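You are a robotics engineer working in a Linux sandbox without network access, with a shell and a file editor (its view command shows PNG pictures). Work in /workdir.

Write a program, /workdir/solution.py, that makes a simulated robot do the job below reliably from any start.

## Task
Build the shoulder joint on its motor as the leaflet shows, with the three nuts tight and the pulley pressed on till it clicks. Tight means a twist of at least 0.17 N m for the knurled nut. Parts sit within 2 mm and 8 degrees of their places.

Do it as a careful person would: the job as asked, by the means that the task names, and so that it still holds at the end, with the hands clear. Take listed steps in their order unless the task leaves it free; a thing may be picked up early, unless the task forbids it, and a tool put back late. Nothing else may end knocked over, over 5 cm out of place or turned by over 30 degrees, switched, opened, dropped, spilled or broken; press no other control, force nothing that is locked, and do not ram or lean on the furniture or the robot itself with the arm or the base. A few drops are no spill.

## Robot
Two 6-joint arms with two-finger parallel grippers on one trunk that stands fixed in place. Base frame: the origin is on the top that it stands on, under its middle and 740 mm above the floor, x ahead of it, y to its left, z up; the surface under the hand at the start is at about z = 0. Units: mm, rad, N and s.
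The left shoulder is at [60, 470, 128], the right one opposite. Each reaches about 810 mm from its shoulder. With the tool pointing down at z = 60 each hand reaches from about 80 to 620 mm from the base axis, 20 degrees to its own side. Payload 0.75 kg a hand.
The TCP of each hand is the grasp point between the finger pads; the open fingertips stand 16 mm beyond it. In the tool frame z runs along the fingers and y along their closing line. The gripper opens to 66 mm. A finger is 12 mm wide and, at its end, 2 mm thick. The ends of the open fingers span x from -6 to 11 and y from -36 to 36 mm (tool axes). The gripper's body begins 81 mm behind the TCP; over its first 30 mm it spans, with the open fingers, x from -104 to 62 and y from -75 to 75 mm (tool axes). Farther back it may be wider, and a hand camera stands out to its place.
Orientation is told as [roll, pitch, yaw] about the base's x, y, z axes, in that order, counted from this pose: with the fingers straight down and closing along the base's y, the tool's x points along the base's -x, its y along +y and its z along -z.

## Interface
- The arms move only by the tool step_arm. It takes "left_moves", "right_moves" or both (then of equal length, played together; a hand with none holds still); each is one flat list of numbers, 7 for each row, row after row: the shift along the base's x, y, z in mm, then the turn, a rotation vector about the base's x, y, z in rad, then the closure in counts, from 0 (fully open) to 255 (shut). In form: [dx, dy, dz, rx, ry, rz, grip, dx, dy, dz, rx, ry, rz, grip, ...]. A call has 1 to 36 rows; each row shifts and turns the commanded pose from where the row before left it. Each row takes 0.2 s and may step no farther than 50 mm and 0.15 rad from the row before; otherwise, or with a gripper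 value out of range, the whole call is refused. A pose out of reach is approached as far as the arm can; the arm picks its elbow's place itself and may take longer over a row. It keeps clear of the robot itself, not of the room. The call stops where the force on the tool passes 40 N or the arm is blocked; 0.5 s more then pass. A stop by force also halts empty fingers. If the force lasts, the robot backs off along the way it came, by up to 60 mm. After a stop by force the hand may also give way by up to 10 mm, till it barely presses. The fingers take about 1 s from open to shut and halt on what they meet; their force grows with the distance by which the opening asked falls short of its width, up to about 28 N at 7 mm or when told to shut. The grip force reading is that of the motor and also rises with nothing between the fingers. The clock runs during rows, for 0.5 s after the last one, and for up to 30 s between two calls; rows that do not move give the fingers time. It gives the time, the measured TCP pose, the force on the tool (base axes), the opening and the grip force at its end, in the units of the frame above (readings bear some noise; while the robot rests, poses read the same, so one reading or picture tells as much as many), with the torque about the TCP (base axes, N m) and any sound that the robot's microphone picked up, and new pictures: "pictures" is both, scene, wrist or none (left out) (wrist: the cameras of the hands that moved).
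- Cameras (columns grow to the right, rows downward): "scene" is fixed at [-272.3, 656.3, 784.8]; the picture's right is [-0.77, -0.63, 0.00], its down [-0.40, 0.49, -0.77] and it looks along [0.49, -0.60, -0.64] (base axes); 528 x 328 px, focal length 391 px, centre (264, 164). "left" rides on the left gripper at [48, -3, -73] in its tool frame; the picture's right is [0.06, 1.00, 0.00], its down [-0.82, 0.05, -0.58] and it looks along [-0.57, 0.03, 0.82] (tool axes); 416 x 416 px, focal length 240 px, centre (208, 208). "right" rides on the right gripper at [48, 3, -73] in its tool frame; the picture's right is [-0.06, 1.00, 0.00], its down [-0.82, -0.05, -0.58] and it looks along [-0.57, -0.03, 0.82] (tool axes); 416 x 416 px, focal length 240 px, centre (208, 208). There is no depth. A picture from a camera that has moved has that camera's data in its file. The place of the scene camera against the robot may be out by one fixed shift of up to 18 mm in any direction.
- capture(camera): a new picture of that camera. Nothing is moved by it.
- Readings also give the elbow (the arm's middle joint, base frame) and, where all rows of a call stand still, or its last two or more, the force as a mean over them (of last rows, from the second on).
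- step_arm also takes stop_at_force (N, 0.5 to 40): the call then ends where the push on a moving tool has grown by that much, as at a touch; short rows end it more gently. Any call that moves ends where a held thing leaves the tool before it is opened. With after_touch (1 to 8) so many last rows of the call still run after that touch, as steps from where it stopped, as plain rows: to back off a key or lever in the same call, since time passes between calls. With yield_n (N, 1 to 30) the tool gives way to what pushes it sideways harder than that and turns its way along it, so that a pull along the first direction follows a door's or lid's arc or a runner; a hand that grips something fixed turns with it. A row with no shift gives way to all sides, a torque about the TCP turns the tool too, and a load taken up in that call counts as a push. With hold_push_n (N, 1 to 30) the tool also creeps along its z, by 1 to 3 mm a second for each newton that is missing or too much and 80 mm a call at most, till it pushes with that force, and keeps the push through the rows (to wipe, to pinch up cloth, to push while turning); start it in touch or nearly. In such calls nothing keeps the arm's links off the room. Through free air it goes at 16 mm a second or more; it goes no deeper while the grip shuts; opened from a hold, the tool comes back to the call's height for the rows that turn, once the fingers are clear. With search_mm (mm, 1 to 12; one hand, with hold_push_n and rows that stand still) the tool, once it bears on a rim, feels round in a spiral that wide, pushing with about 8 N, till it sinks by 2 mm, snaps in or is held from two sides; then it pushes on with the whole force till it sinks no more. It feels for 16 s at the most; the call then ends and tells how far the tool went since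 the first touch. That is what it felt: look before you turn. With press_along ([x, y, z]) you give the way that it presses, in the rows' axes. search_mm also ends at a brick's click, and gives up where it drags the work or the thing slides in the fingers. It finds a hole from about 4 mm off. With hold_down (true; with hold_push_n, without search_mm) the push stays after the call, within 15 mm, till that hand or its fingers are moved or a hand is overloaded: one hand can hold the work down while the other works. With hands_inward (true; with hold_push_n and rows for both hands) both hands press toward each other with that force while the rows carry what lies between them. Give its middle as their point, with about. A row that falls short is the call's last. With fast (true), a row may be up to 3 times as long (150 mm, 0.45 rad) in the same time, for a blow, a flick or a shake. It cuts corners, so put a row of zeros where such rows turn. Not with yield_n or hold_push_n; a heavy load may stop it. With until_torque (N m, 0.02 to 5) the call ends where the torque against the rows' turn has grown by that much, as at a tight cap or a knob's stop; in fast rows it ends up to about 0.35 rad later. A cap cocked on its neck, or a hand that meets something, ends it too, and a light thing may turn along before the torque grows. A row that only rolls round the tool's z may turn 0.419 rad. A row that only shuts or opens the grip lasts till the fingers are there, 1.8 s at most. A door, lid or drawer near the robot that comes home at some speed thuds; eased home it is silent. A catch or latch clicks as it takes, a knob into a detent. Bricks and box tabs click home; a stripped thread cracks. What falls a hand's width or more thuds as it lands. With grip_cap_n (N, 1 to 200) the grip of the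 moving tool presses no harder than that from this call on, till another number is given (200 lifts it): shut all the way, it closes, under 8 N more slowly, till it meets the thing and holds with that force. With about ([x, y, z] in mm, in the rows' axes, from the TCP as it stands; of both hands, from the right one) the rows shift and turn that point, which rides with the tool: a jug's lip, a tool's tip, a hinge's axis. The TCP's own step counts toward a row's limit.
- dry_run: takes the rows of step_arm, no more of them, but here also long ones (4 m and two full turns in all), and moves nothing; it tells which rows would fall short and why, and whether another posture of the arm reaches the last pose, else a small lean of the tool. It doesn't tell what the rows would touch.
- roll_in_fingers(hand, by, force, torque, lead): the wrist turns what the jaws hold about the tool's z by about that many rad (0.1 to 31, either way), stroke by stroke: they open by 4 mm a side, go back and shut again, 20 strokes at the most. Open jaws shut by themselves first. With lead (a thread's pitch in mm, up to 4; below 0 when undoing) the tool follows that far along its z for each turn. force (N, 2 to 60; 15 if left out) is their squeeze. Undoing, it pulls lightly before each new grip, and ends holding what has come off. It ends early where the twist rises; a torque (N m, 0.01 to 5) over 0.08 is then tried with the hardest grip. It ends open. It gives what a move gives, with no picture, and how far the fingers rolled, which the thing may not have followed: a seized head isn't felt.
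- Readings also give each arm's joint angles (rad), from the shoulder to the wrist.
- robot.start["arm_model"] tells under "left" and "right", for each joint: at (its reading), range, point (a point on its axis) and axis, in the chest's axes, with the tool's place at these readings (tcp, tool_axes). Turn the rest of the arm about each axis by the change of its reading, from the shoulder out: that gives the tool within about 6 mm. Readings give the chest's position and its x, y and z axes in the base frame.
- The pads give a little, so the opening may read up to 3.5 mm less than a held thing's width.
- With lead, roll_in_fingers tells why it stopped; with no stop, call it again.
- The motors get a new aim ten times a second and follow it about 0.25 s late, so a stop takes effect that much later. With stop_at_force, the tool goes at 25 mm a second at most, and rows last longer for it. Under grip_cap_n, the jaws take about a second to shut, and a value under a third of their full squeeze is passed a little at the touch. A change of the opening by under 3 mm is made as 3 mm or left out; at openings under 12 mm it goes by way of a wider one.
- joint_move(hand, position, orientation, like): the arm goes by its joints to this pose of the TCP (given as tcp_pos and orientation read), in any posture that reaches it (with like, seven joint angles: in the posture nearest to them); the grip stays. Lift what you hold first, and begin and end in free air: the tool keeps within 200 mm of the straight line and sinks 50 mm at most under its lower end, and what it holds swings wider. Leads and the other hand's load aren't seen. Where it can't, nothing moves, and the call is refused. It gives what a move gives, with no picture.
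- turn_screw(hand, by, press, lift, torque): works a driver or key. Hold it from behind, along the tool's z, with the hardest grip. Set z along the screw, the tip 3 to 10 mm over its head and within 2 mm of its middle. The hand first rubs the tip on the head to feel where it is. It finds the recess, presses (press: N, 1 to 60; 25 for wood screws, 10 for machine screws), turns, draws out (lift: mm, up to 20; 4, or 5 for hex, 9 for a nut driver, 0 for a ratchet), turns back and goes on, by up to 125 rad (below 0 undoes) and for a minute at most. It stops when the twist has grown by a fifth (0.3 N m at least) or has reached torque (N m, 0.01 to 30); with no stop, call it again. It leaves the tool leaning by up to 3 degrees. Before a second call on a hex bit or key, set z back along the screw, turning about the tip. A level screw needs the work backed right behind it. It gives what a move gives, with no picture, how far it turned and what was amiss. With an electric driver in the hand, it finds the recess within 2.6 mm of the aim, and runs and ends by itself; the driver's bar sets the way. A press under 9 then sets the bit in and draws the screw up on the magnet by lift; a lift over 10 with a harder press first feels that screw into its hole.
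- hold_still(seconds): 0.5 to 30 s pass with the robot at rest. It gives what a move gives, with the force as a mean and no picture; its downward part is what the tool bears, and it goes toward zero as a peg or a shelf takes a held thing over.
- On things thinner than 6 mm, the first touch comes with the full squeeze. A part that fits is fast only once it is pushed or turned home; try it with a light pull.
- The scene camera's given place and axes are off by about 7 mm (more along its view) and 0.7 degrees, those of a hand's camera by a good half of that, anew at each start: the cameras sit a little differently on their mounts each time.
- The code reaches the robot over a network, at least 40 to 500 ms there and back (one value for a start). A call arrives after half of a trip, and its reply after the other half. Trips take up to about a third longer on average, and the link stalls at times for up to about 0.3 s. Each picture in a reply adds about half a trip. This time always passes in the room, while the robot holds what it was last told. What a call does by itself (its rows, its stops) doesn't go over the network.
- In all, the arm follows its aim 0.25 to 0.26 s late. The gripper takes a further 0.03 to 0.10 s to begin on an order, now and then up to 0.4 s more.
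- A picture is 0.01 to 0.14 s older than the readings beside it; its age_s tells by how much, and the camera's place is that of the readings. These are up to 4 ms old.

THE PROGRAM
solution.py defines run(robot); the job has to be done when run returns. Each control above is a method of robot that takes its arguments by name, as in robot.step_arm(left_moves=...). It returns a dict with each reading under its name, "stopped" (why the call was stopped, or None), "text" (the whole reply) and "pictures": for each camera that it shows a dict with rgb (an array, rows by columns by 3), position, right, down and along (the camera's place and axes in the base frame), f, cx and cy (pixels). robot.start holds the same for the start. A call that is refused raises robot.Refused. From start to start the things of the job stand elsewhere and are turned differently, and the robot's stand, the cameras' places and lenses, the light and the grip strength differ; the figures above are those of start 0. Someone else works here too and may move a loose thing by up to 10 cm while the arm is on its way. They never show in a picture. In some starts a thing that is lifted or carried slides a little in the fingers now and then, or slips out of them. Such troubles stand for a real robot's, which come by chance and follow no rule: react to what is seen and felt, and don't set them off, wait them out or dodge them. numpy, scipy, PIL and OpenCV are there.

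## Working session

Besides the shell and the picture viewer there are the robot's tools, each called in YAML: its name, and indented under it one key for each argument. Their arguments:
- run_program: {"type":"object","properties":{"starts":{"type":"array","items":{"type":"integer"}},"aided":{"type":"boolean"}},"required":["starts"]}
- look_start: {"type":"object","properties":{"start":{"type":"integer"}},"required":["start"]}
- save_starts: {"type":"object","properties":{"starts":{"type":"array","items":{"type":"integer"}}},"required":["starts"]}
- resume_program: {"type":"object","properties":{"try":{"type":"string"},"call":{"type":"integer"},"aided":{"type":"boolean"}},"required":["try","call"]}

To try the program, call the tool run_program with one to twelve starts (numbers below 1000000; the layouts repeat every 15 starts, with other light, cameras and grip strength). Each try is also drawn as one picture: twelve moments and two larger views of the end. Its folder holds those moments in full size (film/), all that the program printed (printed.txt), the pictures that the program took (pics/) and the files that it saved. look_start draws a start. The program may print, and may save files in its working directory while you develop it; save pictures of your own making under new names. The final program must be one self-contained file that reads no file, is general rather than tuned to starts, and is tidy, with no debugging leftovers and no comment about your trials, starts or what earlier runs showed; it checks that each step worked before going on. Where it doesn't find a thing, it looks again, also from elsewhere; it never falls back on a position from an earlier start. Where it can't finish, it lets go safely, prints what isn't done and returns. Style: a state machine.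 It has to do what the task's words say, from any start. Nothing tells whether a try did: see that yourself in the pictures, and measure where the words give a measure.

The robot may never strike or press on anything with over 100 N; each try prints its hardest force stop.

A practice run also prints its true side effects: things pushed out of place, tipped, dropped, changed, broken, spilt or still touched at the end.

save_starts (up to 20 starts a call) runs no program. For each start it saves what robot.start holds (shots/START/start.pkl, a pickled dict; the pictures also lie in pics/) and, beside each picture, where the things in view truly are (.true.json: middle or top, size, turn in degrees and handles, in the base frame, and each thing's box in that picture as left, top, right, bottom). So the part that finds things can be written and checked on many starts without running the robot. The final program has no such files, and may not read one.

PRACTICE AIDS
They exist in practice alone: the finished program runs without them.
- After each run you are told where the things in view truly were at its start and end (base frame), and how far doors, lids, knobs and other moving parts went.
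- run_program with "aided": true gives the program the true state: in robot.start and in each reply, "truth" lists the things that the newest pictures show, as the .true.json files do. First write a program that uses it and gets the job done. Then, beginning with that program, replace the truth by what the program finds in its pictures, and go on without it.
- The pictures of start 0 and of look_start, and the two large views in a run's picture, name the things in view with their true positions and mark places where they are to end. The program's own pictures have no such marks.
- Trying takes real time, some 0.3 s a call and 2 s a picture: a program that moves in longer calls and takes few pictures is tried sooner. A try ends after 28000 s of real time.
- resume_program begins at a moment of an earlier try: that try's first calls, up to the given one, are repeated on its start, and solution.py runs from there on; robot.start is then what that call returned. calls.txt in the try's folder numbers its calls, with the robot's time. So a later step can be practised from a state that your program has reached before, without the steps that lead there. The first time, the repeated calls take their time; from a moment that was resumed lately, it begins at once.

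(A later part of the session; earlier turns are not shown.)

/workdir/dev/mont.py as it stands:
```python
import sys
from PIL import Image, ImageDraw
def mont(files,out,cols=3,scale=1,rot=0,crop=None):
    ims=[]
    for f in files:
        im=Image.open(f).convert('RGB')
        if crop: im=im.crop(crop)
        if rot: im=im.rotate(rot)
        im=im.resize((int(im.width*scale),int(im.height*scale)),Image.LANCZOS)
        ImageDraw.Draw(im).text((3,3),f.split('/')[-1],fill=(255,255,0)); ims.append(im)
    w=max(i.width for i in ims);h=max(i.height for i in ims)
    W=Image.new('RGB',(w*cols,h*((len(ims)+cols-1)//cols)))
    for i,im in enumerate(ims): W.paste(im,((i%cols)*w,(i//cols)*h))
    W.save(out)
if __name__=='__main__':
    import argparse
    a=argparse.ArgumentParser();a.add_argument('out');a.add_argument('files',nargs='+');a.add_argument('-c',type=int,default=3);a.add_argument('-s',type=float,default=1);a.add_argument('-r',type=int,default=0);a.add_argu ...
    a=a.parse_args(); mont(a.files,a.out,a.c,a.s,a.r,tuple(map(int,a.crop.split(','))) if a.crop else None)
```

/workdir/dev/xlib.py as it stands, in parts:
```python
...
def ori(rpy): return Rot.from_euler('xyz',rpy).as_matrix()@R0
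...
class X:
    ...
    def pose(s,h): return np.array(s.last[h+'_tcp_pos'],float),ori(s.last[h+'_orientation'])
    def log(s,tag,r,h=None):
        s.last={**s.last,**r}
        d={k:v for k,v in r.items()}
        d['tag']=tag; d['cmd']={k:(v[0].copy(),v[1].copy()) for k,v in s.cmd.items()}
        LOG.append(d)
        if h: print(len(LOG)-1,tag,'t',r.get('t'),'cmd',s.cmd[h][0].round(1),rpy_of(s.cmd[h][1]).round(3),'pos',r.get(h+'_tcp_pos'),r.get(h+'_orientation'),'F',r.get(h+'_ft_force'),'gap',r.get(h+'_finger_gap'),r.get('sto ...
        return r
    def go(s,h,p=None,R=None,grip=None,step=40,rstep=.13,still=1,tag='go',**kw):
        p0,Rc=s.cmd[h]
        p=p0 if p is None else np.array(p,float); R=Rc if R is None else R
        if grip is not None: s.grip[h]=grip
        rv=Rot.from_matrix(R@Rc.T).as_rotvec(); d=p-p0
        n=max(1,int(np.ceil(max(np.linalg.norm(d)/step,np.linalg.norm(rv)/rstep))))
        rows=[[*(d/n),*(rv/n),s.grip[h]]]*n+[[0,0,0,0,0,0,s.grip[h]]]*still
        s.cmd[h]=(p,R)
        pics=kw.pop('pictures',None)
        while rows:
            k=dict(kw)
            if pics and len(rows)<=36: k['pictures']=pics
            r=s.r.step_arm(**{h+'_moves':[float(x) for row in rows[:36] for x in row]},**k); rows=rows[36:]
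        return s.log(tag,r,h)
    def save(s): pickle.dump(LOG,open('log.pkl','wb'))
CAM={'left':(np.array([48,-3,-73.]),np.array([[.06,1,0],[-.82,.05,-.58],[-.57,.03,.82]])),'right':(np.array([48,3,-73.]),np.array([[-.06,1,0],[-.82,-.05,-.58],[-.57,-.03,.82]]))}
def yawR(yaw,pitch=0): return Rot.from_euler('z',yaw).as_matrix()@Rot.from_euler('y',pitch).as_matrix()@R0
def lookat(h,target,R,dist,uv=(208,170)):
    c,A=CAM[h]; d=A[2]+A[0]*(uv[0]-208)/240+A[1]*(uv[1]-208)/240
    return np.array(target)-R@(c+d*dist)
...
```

View /workdir/tmp/m.png

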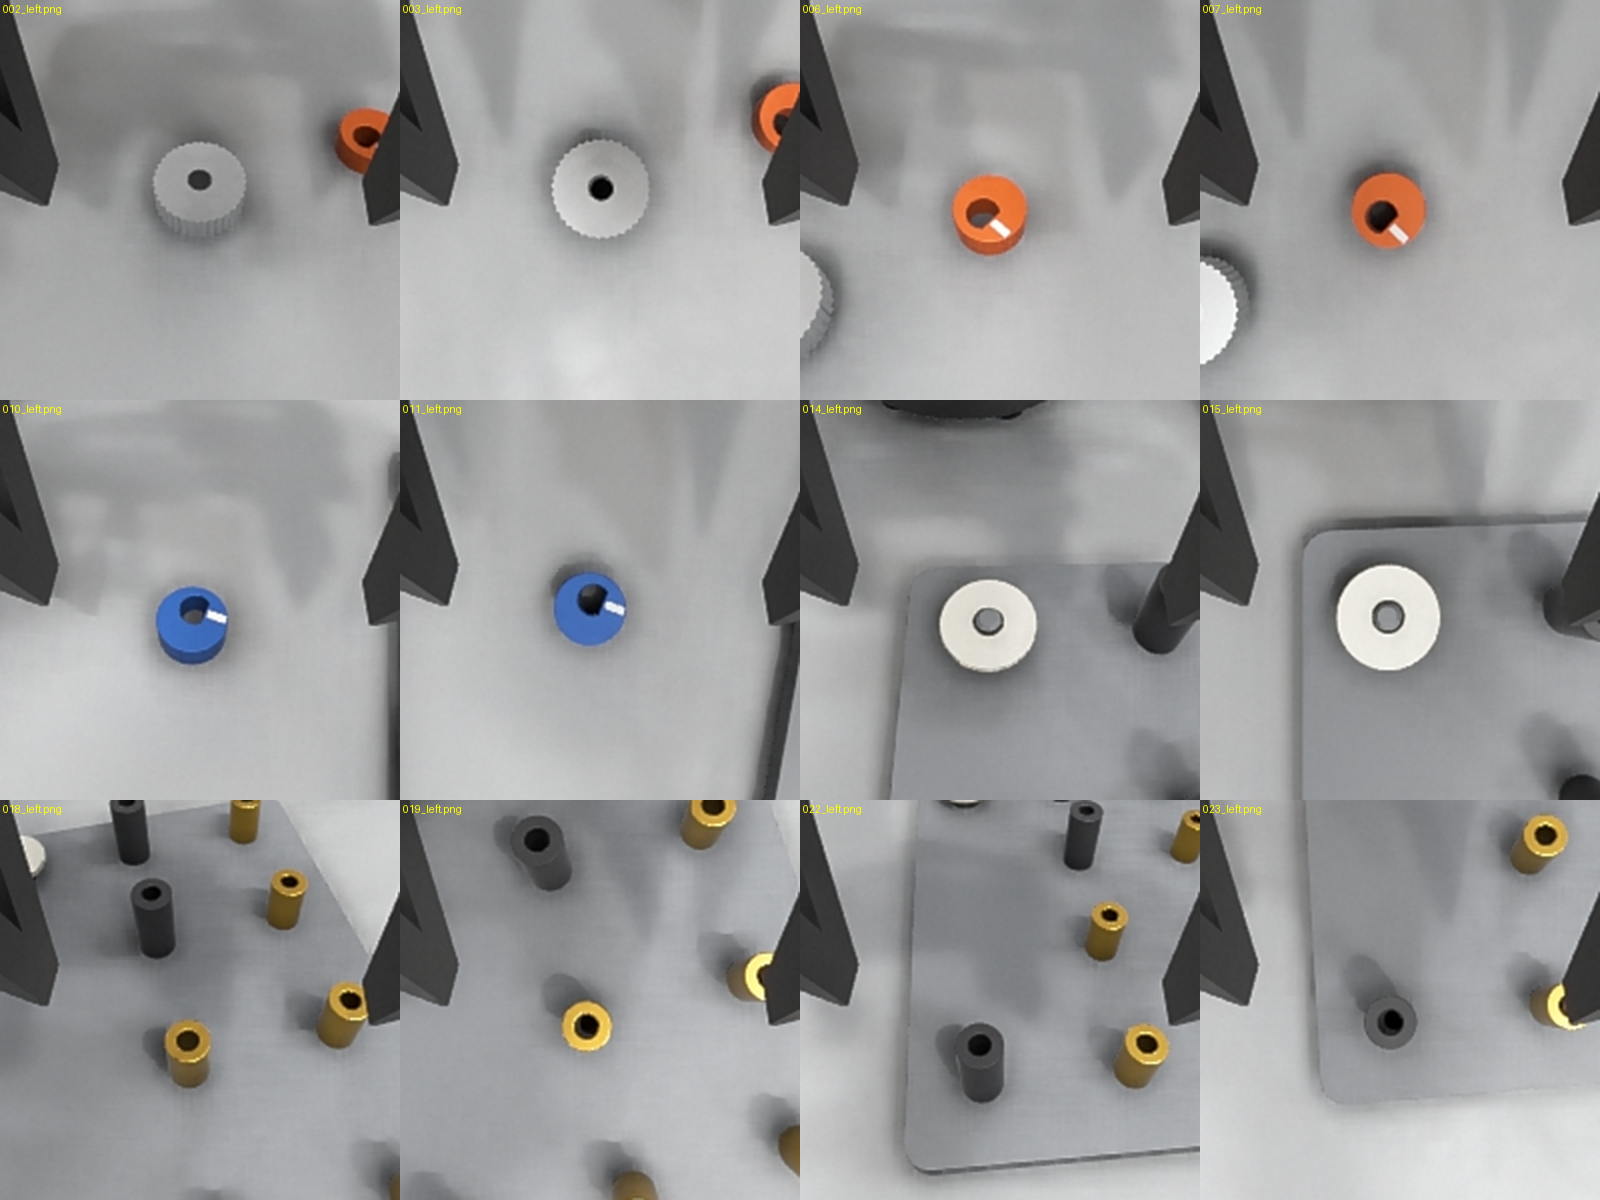

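View /workdir/tmp/m2.png

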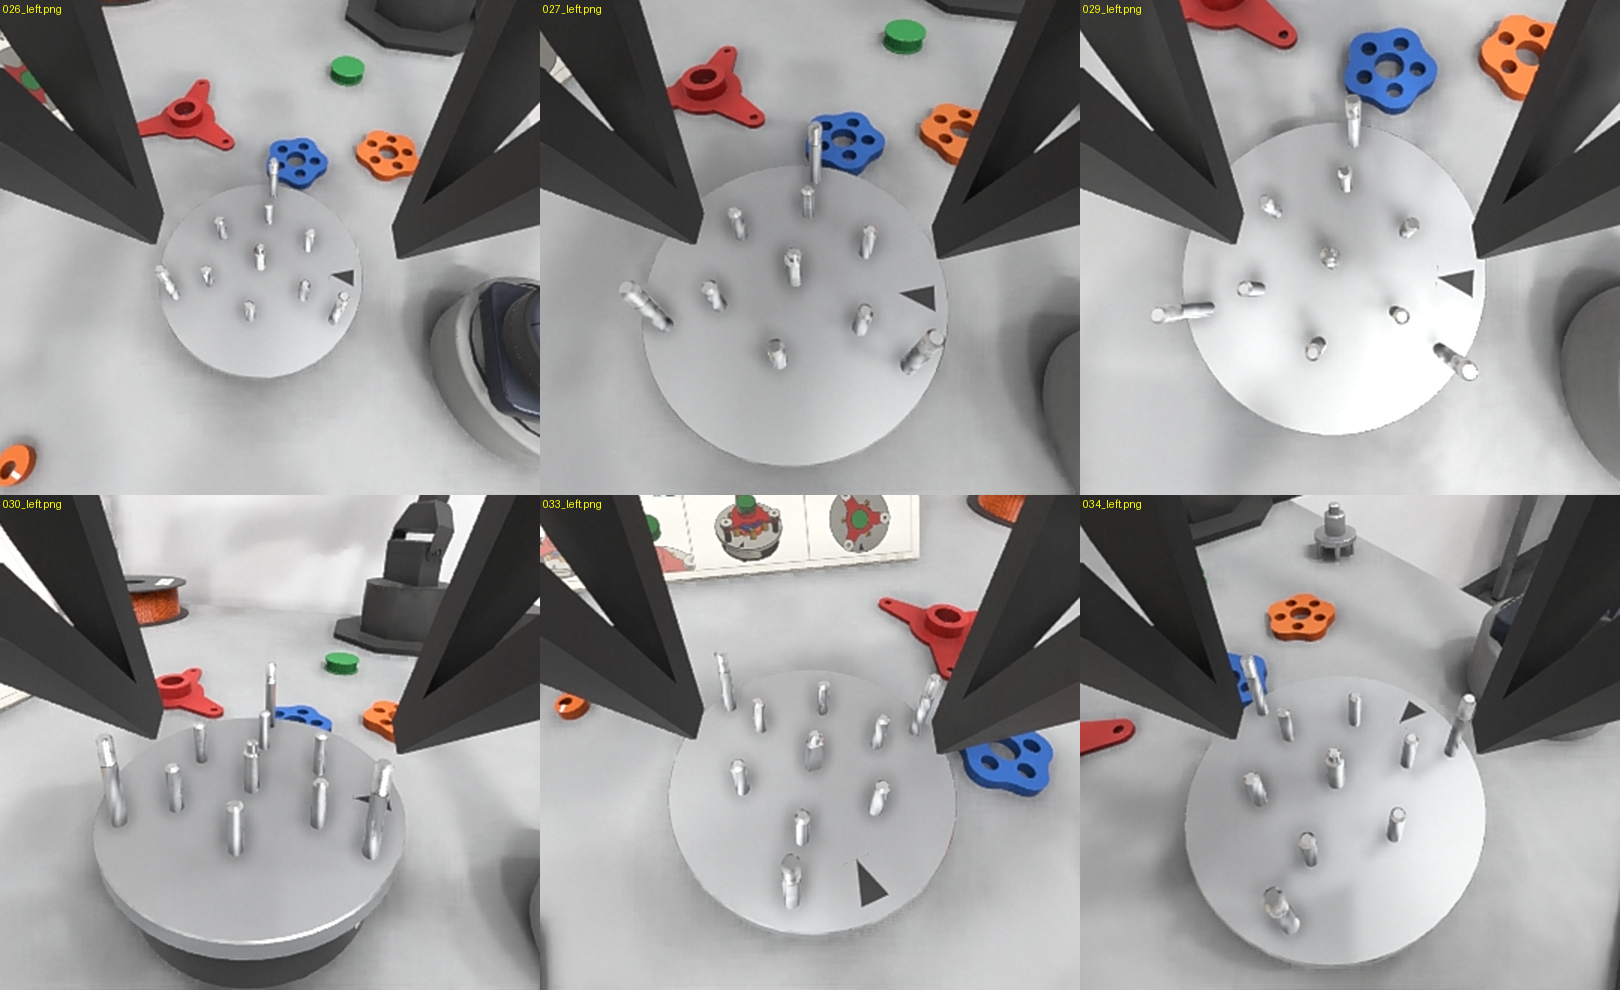

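```bash
cd /workdir; P=runs/004_start0/pics; python3 dev/mont.py tmp/m.png $P/0{27,30,33,34}_left.png -c 2 -s 3.4 -r 180 --crop 98,10,338,230;  python3 dev/mont.py tmp/m2.png $P/0{40,41,44,45,46,49,50,53,57,58,59}_right.png -c 4 -s 1 -r 180
```

```text
(no output)
```

View /workdir/tmp/m.png

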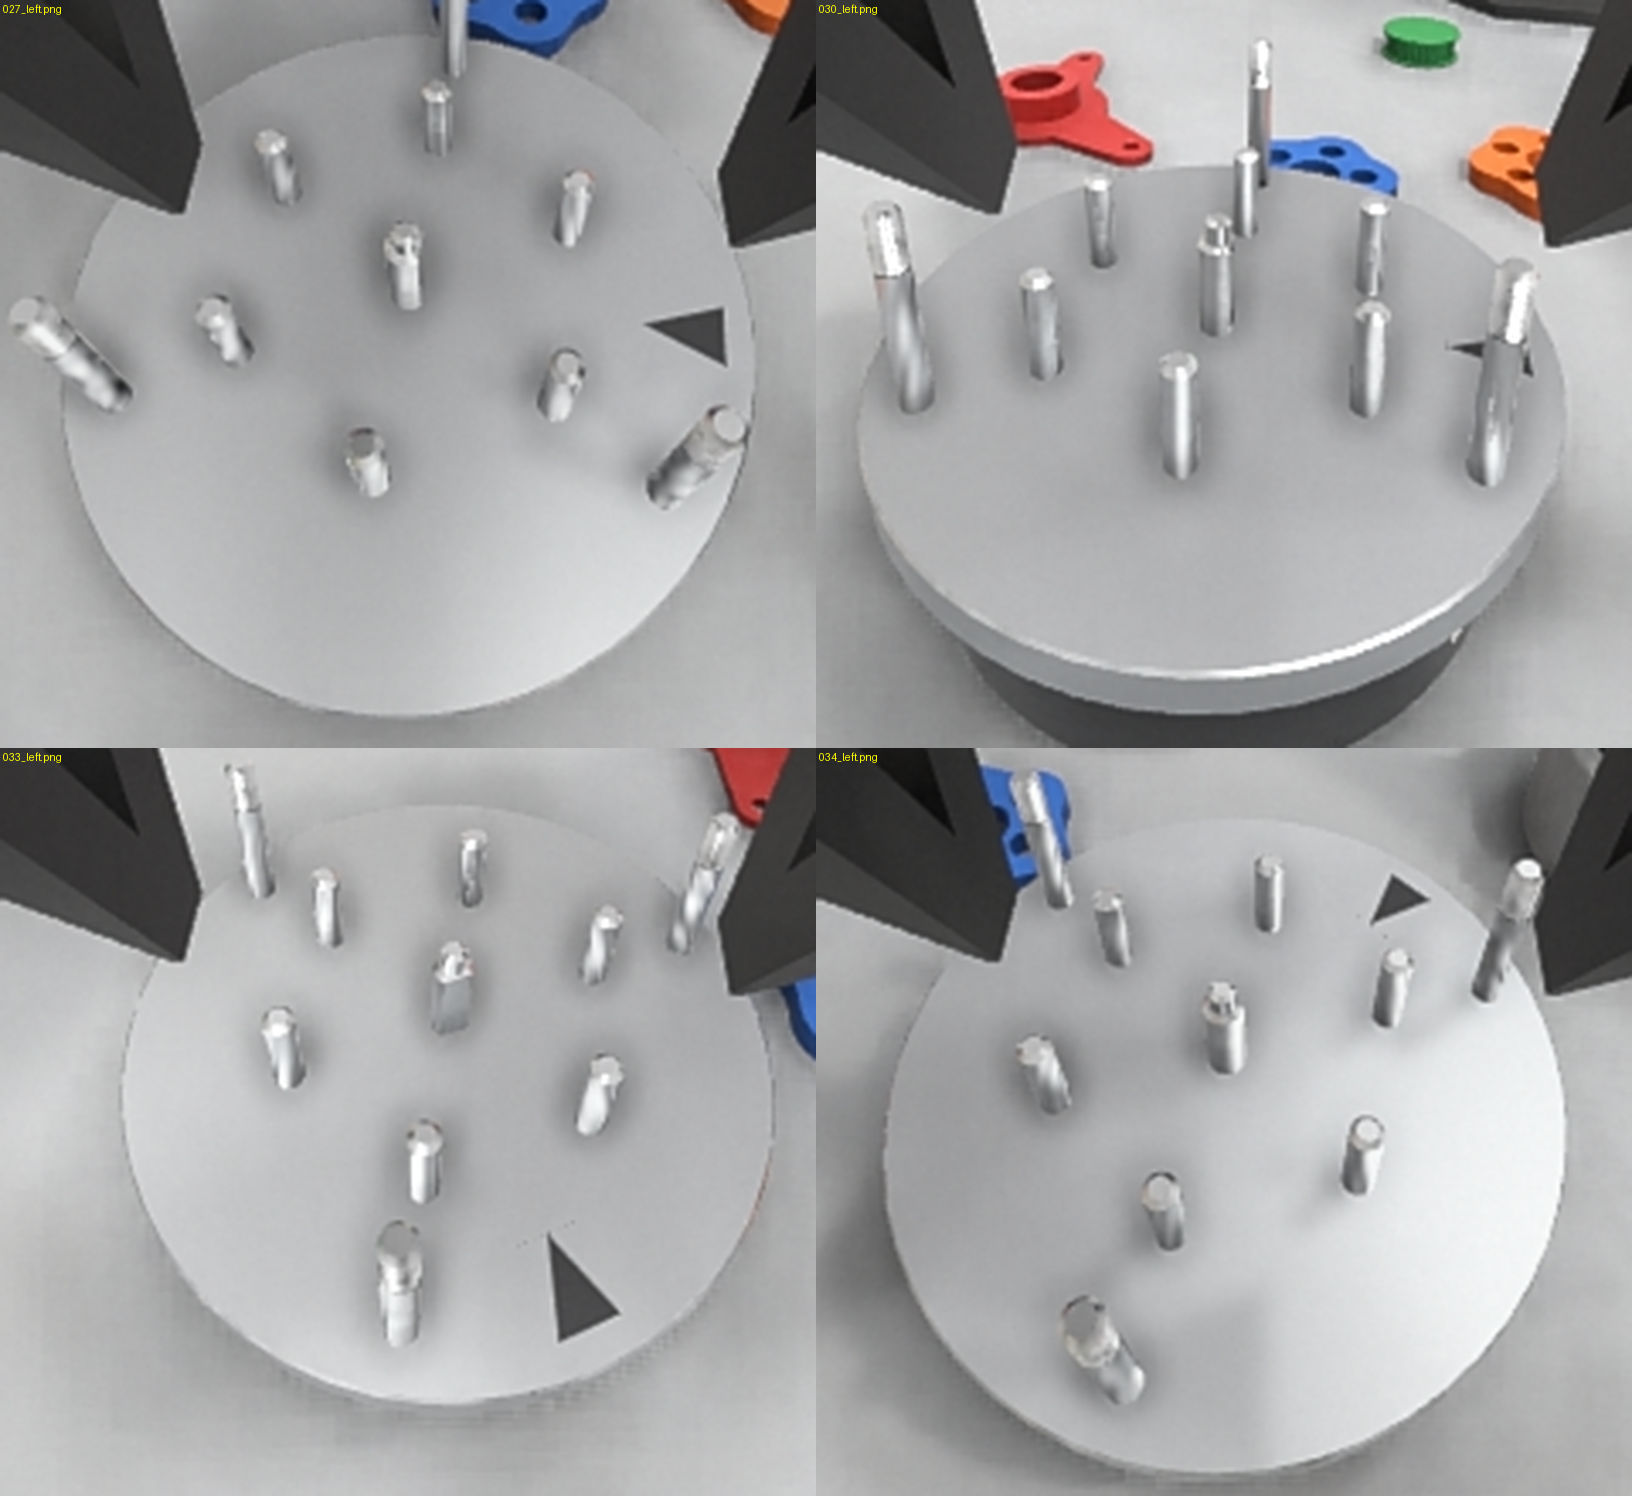

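View /workdir/tmp/m2.png

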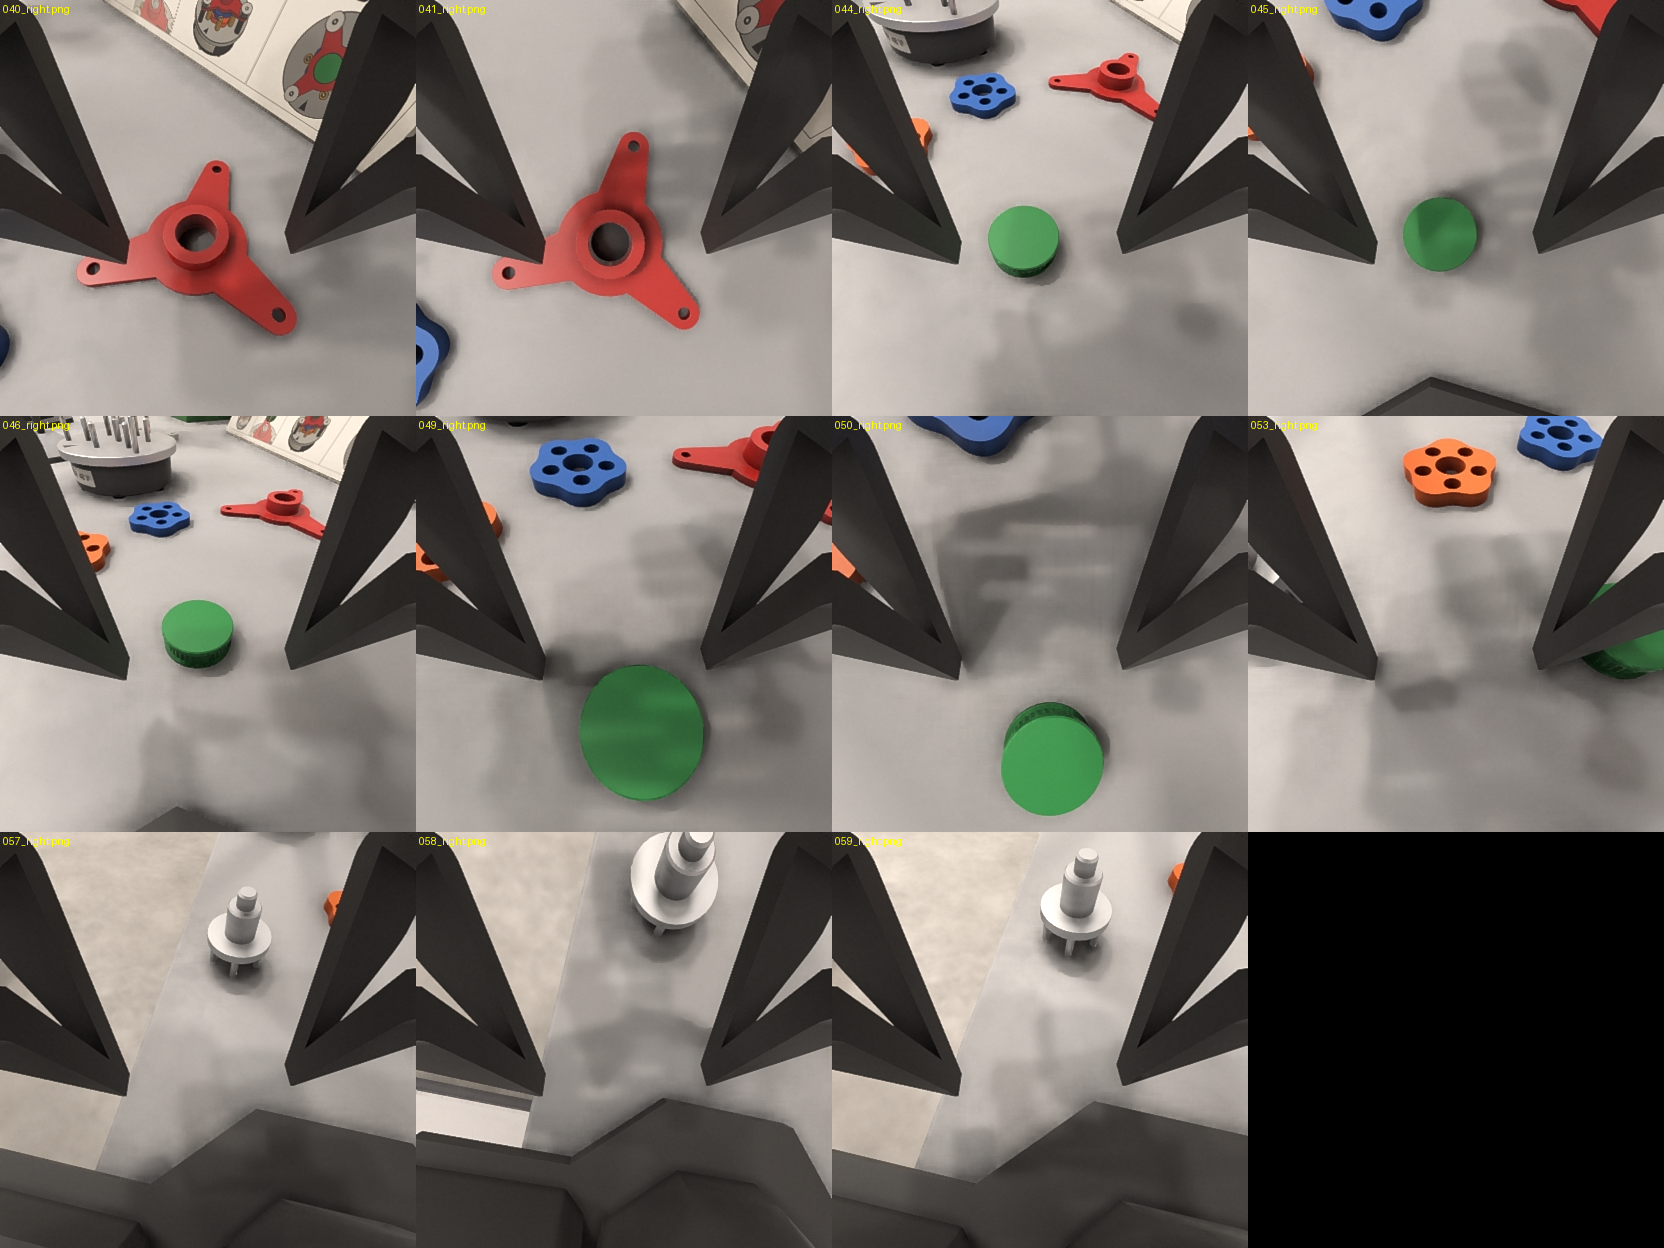

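```bash
cd /workdir/dev; cat > kin.py <<'EOF'
import numpy as np
from scipy.spatial.transform import Rotation as Rot
J=[0,1,3,4,5,6]
def rot(v): return Rot.from_rotvec(v).as_matrix()
class Kin:
    def __init__(s,m,chest=(0,0,128)):
        s.q0=np.array(m['at'])[J]; s.P=np.array(m['point'])[J]+chest; s.A=np.array(m['axis'])[J]; s.A/=np.linalg.norm(s.A,axis=1)[:,None]
        s.p=np.array(m['tcp'])+chest; s.R=Rot.from_matrix(np.array(m['tool_axes']).T).as_matrix()
    def fk(s,q):
        R=np.eye(3);t=np.zeros(3);P=[];A=[]
        for i in range(6):
            P.append(R@s.P[i]+t);A.append(R@s.A[i])
            Ri=rot(s.A[i]*(q[i]-s.q0[i])); t=t+R@(s.P[i]-Ri@s.P[i]); R=R@Ri
        p=R@s.p+t;P=np.array(P);A=np.array(A)
        return p,R@s.R,np.vstack([np.cross(A,p-P).T,A.T])
    def ik(s,p,R,q):
        q=np.array(q,float)
        for _ in range(30):
            pp,RR,Jm=s.fk(q); e=np.r_[p-pp,Rot.from_matrix(R@RR.T).as_rotvec()]
            d=np.linalg.solve(Jm,e); q+=d*min(1,.3/max(abs(d).max(),1e-9))
            if abs(d).max()<1e-7:break
        return q
EOF
cat > a1.py <<'EOF'
import pickle,numpy as np
from kin import *; from xlib import *
np.set_printoptions(precision=1,suppress=True,linewidth=200)
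st=pickle.load(open('../shots/0/start.pkl','rb'))
L=pickle.load(open('../runs/004_start0/log.pkl','rb'))
K=Kin(st['arm_model']['left'])
qp=K.q0
for i,r in enumerate(L[:21]):
    q=np.array(r['left_joint angles'])[J]
    p,R,_=K.fk(q)
    qr=K.ik(np.array(r['left_tcp_pos']),ori(r['left_orientation']),q)
    qc=K.ik(*r['cmd']['left'],q)
    print(i,p-r['left_tcp_pos'],1e3*Rot.from_matrix(R@ori(r['left_orientation']).T).as_rotvec(),'cnt',q/0.001534,'cmd-q',1e3*(qc-qr),'dq',np.round(1e3*(q-qp)).astype(int));qp=q
EOF
python3 a1.py
```

```text
0 [0.1 0.4 0.1] [ 0.7 -1.5  0.9] cnt [ 453.1 -207.3 1258.1    2.  1000.   -64.5] cmd-q [ 9.4 -0.9 -1.2 -4.6 -2.4  3.6] dq [ 694 -253  196    4   43 -101]
1 [ 0.1 -0.   0.3] [-0.  -0.3 -0.1] cnt [ 561.9  137.5 1250.3    1.3  662.3   -5.9] cmd-q [  9.7  12.1 -21.8  -2.3   6.7   7.6] dq [ 167  529  -12   -1 -518   90]
2 [ 0.  -0.1 -0.2] [-0.3  1.5  1.7] cnt [ 564.5  387.9  900.9   -2.  1084.1   -1.3] cmd-q [  5.2  12.8 -22.1   4.4  12.3   1.2] dq [   4  384 -536   -5  647    7]
3 [ 0.1  0.4 -0. ] [1.3 1.2 0.4] cnt [ 565.2  340.3  738.6   -2.  1309.6    0. ] cmd-q [  4.1 -17.4 -11.    2.7   8.4  -1.6] dq [   1  -73 -249    0  346    2]
4 [-0.3 -0.  -0.4] [ 0.7  0.3 -2.2] cnt [ 645.4  204.7 1161.7    1.3  691.7   -4.6] cmd-q [  5.  -10.2  -2.1  -2.2  -1.7   4.2] dq [ 123 -208  649    5 -948   -7]
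5 [-0.4  0.3 -0.2] [ 1.2  1.5 -1. ] cnt [ 647.3  451.8  788.8    0.  1134.3   -1.3] cmd-q [  1.7  10.7 -20.8  -0.1  11.1  -0.1] dq [   3  379 -572   -2  679    5]
6 [0.2 0.  0.1] [2.  0.2 2.1] cnt [ 647.3  427.6  589.3   -1.3 1373.5   -2. ] cmd-q [  0.9 -26.5   4.8   1.8  -1.2   3.6] dq [   0  -37 -306   -2  367   -1]
7 [0.  0.4 0.1] [ 2.3 -0.6 -0.4] cnt [ 709.9  -54.8 1503.3    2.   599.7   -7.8] cmd-q [11.6  9.5 -9.6 -5.1  2.  11.9] dq [   96  -740  1402     5 -1187    -9]
8 [-0.3  0.2  0.1] [-0.9 -0.9 -1.3] cnt [ 715.8  185.1 1237.9    0.   946.5    0. ] cmd-q [  3.2  18.4 -16.3  -0.8   4.   -1.4] dq [   9  368 -407   -3  532   12]
9 [-0.  -0.   0.1] [-0.8 -1.1 -1.9] cnt [ 715.8   94.5 1096.5    0.  1191.    -2. ] cmd-q [ 3.1 -6.7 -9.  -1.4  2.7  0.7] dq [   0 -139 -217    0  375   -3]
10 [ 0.3 -0.5  0.1] [-1.1 -1.2 -0.6] cnt [ 889.8   24.1 1360.5    4.6  668.8   -7.8] cmd-q [ 9.5  2.8 -7.2 -8.1 -4.7 11.1] dq [ 267 -108  405    7 -801   -9]
11 [-0.4  0.3  0. ] [ 0.7  0.4 -1.6] cnt [ 894.4  276.4 1067.1    0.  1028.7   -3.3] cmd-q [  3.1  18.4 -22.8  -0.3   8.4   3.1] dq [   7  387 -450   -7  552    7]
12 [ 0.  -0.2  0.3] [-1.1 -0.8  0.3] cnt [ 894.4  213.8  931.6   -1.3 1239.9   -4.6] cmd-q [  2.2  -5.4 -20.1   1.4   7.5   6.3] dq [   0  -96 -208   -2  324   -2]
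13 [ 0.2  0.2 -0.1] [-0.2 -0.2  0.8] cnt [1038.5 -181.9 1549.5    1.3  679.3   -4.6] cmd-q [  9.6  15.5  -1.8  -2.3 -11.8   6.7] dq [ 221 -607  948    4 -860    0]
14 [0.1 0.1 0. ] [-0.2 -0.2  0.5] cnt [1043.    97.8 1315.5   -1.3  957.     0. ] cmd-q [  2.1  21.7 -17.2   1.6   1.5  -1. ] dq [   7  429 -359   -4  426    7]
15 [-0.2 -0.2  0. ] [-0.2 -0.8  1.5] cnt [1044.3   22.8 1187.7   -1.3 1170.8   -2. ] cmd-q [ 1.  -4.5 -9.2  2.   2.7  3.9] dq [   2 -115 -196    0  328   -3]
16 [-0.2  0.1 -0.2] [ 1.8  0.3 -1.2] cnt [ 930.9 -333.1 1645.4    0.   731.4    1.3] cmd-q [ -4.9  14.2   5.1   0.  -10.3  -3.1] dq [-174 -546  702    2 -674    5]
17 [-0.2 -0.1  0.2] [-0.3  0.5 -0.2] cnt [ 925.   -24.1 1451.8   -2.   940.    -4.6] cmd-q [  3.1  25.6 -14.2   3.3  -1.4   5.7] dq [  -9  474 -297   -3  320   -9]
18 [-0.3  0.2 -0. ] [-0.3  0.9 -1.6] cnt [ 925.  -102.3 1324.6   -2.  1159.1   -7.8] cmd-q [ 3.3 -1.8 -3.3  3.  -6.   9.5] dq [   0 -120 -195    0  336   -5]
19 [0.2 0.3 0.3] [ 0.2 -1.9  0.8] cnt [ 877.4  192.3  835.1    0.  1027.4   -5.9] cmd-q [ -1.8   5.4 -16.8  -1.9   1.4   3.2] dq [ -73  452 -751    3 -202    3]
20 [0.2 0.2 0.5] [-1.4  0.7  1.1] cnt [874.8 291.4 833.8   1.3 923.7  -5.9] cmd-q [-2.2  3.9 -4.9 -1.  -1.  -1.1] dq [  -4  152   -2    2 -159    0]
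```

```bash
cd /workdir/dev; cat > a2.py <<'EOF'
import pickle,json,numpy as np
from scipy.optimize import least_squares
from kin import rot,Rot
np.set_printoptions(precision=2,suppress=True,linewidth=200)
P='../runs/004_start0/pics/'
obs={'027':((0,0),dict(pt={0:(436,90),60:(271,140),120:(214,308),180:(365,443),240:(567,362),300:(578,180)},st={120:(30,312),240:(728,425)},sh={0:(403,231)},pb={0:(439,146),60:(288,194),120:(238,350),180:(374,481),240:(556,406),300:(570,235)},sb={120:(116,396),240:(662,492)},tri={0:(645,324),1:(724,307),2:(726,367)},rim=[(400,35),(62,400),(400,716),(755,370),(150,612),(660,618)])),
'030':((816,0),dict(pt={0:(1247,153),60:(1099,179),120:(1037,274),180:(1178,359),240:(1373,306),300:(1375,204)},st={0:(1260,43),120:(882,207),240:(1520,265)},sh={0:(1216,219)},pb={0:(1245,230),60:(1103,259),120:(1046,368),180:(1181,465),240:(1366,405)},sb={120:(917,400),240:(1486,472)},tri={0:(1445,346),2:(1534,377)},rim=[(858,420),(1566,420),(1200,165),(1200,676)])),
'034':((816,748),dict(pt={300:(1268,862),0:(1106,899),60:(1034,1048),120:(1160,1190),180:(1367,1131),240:(1398,959)},st={240:(1526,868),120:(1083,1315),0:(1025,778)},sh={0:(1221,991)},tri={0:(1370,925),1:(1393,874),2:(1430,900)},rim=[(884,1160),(1566,1130),(1220,1471),(1230,818)]))}
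def pt(k,a,g):
    rp,hp,rs,hs,hsh,t0,t1,tw=g; c,s=np.cos(np.radians(a)),np.sin(np.radians(a))
    return {'pt':[rp*c,rp*s,hp],'pb':[rp*c,rp*s,0],'st':[rs*c,rs*s,hs],'sb':[rs*c,rs*s,0],'sh':[0,0,hsh],'tri':[[0,-t0,0],[tw,-t1,0],[-tw,-t1,0]][a%3]}[k]
def res(x):
    out=[]
    for i,(n,(off,o)) in enumerate(obs.items()):
        c=json.load(open(P+n+'_left.json')); Rc=np.array([c['right'],c['down'],c['along']]).T; d=x[8+6*i:14+6*i]
        Rc=rot(d[3:]/100)@Rc; pc=np.array(c['position'])+d[:3]
        def proj(X):
            q=(np.array(X)@rot([0,0,np.radians(-85)]).T+[174,-16,40]-pc)@Rc; return q[...,:2]/q[...,2:]*c['f']+208
        uv=lambda p:np.array([338-(p[0]-off[0])/3.4,230-(p[1]-off[1])/3.4])
        for k,v in o.items():
            if k=='rim':
                t=np.linspace(0,2*np.pi,4000); E=proj(np.c_[68*np.cos(t),68*np.sin(t),0*t]); 
                for p in v:
                    dd=np.linalg.norm(E-uv(p),axis=1);j=dd.argmin(); tg=E[(j+1)%3999]-E[j-1]; e=uv(p)-E[j]; out.append(2*(tg[0]*e[1]-tg[1]*e[0])/np.linalg.norm(tg))
            else:
                for a,p in v.items(): out+=list(proj(pt(k,a,x[:8]))-uv(p))
    return np.array(out)
r=least_squares(res,np.r_[34,20,60,45,25,46,62,6,np.zeros(18)],loss='soft_l1')
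print(r.x[:8],r.x[8:].reshape(-1,6),np.std(r.fun))
EOF
python3 a2.py
```

```text
[35.12 21.67 58.09 41.06 25.48 46.37 62.22  5.78] [[-5.16 -1.53 -2.66 -4.65 -1.96 -3.49]
 [-4.36 -1.24 -1.99 -4.48 -2.67 -4.33]
 [-2.39 -5.1  -0.93 -3.73 -2.5  -3.26]] 0.6182522306360604
```

```bash
cd /workdir; python3 - <<'EOF'
from PIL import Image
P='runs/004_start0/pics/'
a=Image.open(P+'027_left.png').crop((110,20,230,140)).rotate(180).resize((840,840),Image.NEAREST)
b=Image.open(P+'018_left.png').crop((170,90,290,210)).rotate(180).resize((840,840),Image.NEAREST)
W=Image.new('RGB',(1680,840));W.paste(a,(0,0));W.paste(b,(840,0));W.save('tmp/m.png')
EOF
```

```text
(no output)
```

View /workdir/tmp/m.png

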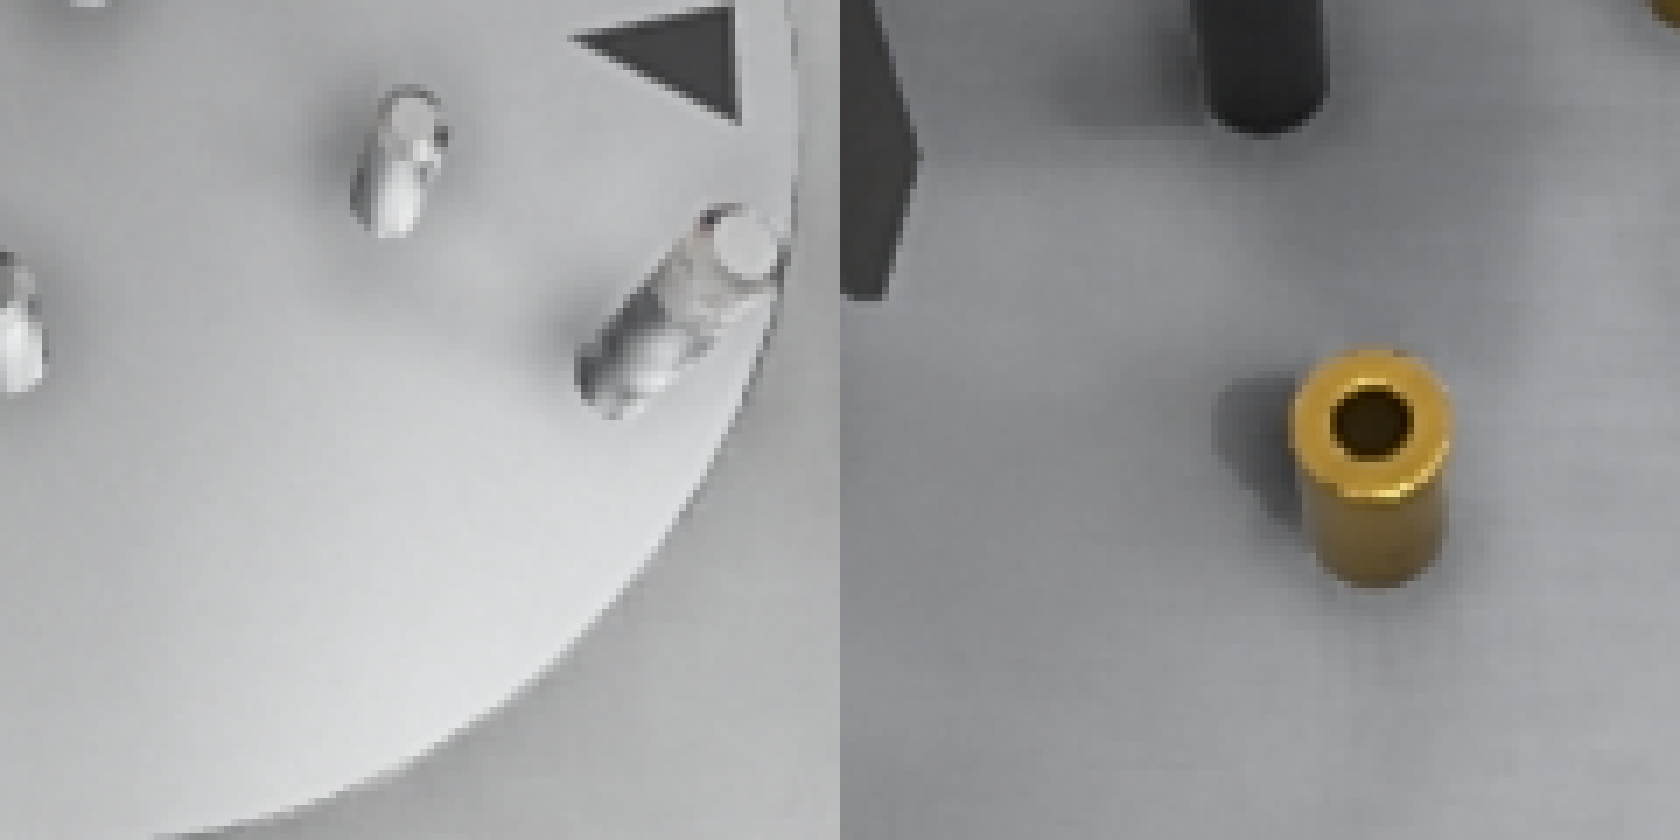

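```bash
cd /workdir/dev; python3 - <<'EOF'
s=open('xlib.py').read()
s=s.replace("""        return s.log(tag,r,h)
    def save""","""        s.log(tag,r,h)
        if r['stopped'] or 'out of reach' in r['text']:
            print('   !!',r['stopped'],[l for l in r['text'].split('\\n') if 'reach' in l]); s.cmd[h]=s.pose(h)
        return r
    def save""")
open('xlib.py','w').write(s)
EOF
cat > e3.py <<'EOF'
def run(robot):
    x=X(robot)
    T={t['name']:t for t in robot.start['truth']['things']} if isinstance(robot.start['truth'],dict) else {t['name']:t for t in robot.start['truth']}
    m=np.array(T['shoulder motor']['centre'],float)
    try:
        x.go('right',[230,-300,220],yawR(0.8)); x.go('left',[260,300,220],yawR(-0.8))
        for h,sg in (('left',-1),('right',1)):
            x.go(h,[230,-250*sg,120],yawR(0.9*sg))
            for g in (0,80,160,210,255,0):
                x.go(h,grip=g,still=6,pictures='wrist',tag='gap')
            yaw=1.3*sg
            x.go(h,[m[0],m[1]-sg*30,200],yawR(yaw),pictures='wrist',tag='mot',still=3)
            x.go(h,[m[0],m[1],115],pictures='wrist',tag='mot',still=3)
            if h=='left':
                r=robot.dry_run(left_moves=[-100,0,0,0,0,0,0,0,-300,0,0,0,0,0]); print(r)
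                for ax in range(3):
                    for s_,n in ((2,5),(-2,10),(2,5)):
                        for i in range(n):
                            p=x.cmd[h][0].copy();p[ax]+=s_
                            x.go(h,p,still=1,tag='step%d'%ax,pictures='wrist')
            for dy in (-1.2,-0.6,0.6,1.2):
                x.go(h,[m[0],m[1],115],yawR(yaw+dy),pictures='wrist',tag='mot',still=3)
            for dx,dy in ((45,0),(0,45),(-30,0),(0,-45)):
                x.go(h,[m[0]+dx,m[1]+dy,115],yawR(yaw),pictures='wrist',tag='mot',still=3)
            for pit in (-.3,.3):
                x.go(h,[m[0],m[1],125],yawR(yaw,pit),pictures='wrist',tag='mot',still=3)
            x.go(h,[m[0],m[1]-sg*60,170],yawR(yaw),pictures='wrist',tag='mot',still=3)
            x.go(h,[230,-250*sg,200],yawR(0.9*sg))
        x.go('left',[230,130,230],yawR(-1.57),grip=200)
        x.go('right',[230,10,260],yawR(1.57,-0.9),pictures='wrist',tag='other',still=3)
        x.go('left',R=yawR(0),still=3); x.log('other',robot.capture(camera='right'))
        x.go('left',R=yawR(-0.8),still=3); x.log('other',robot.capture(camera='right'))
    finally:
        x.save()
EOF
cat xlib.py e3.py > ../solution.py
```

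```text
(no output)
```

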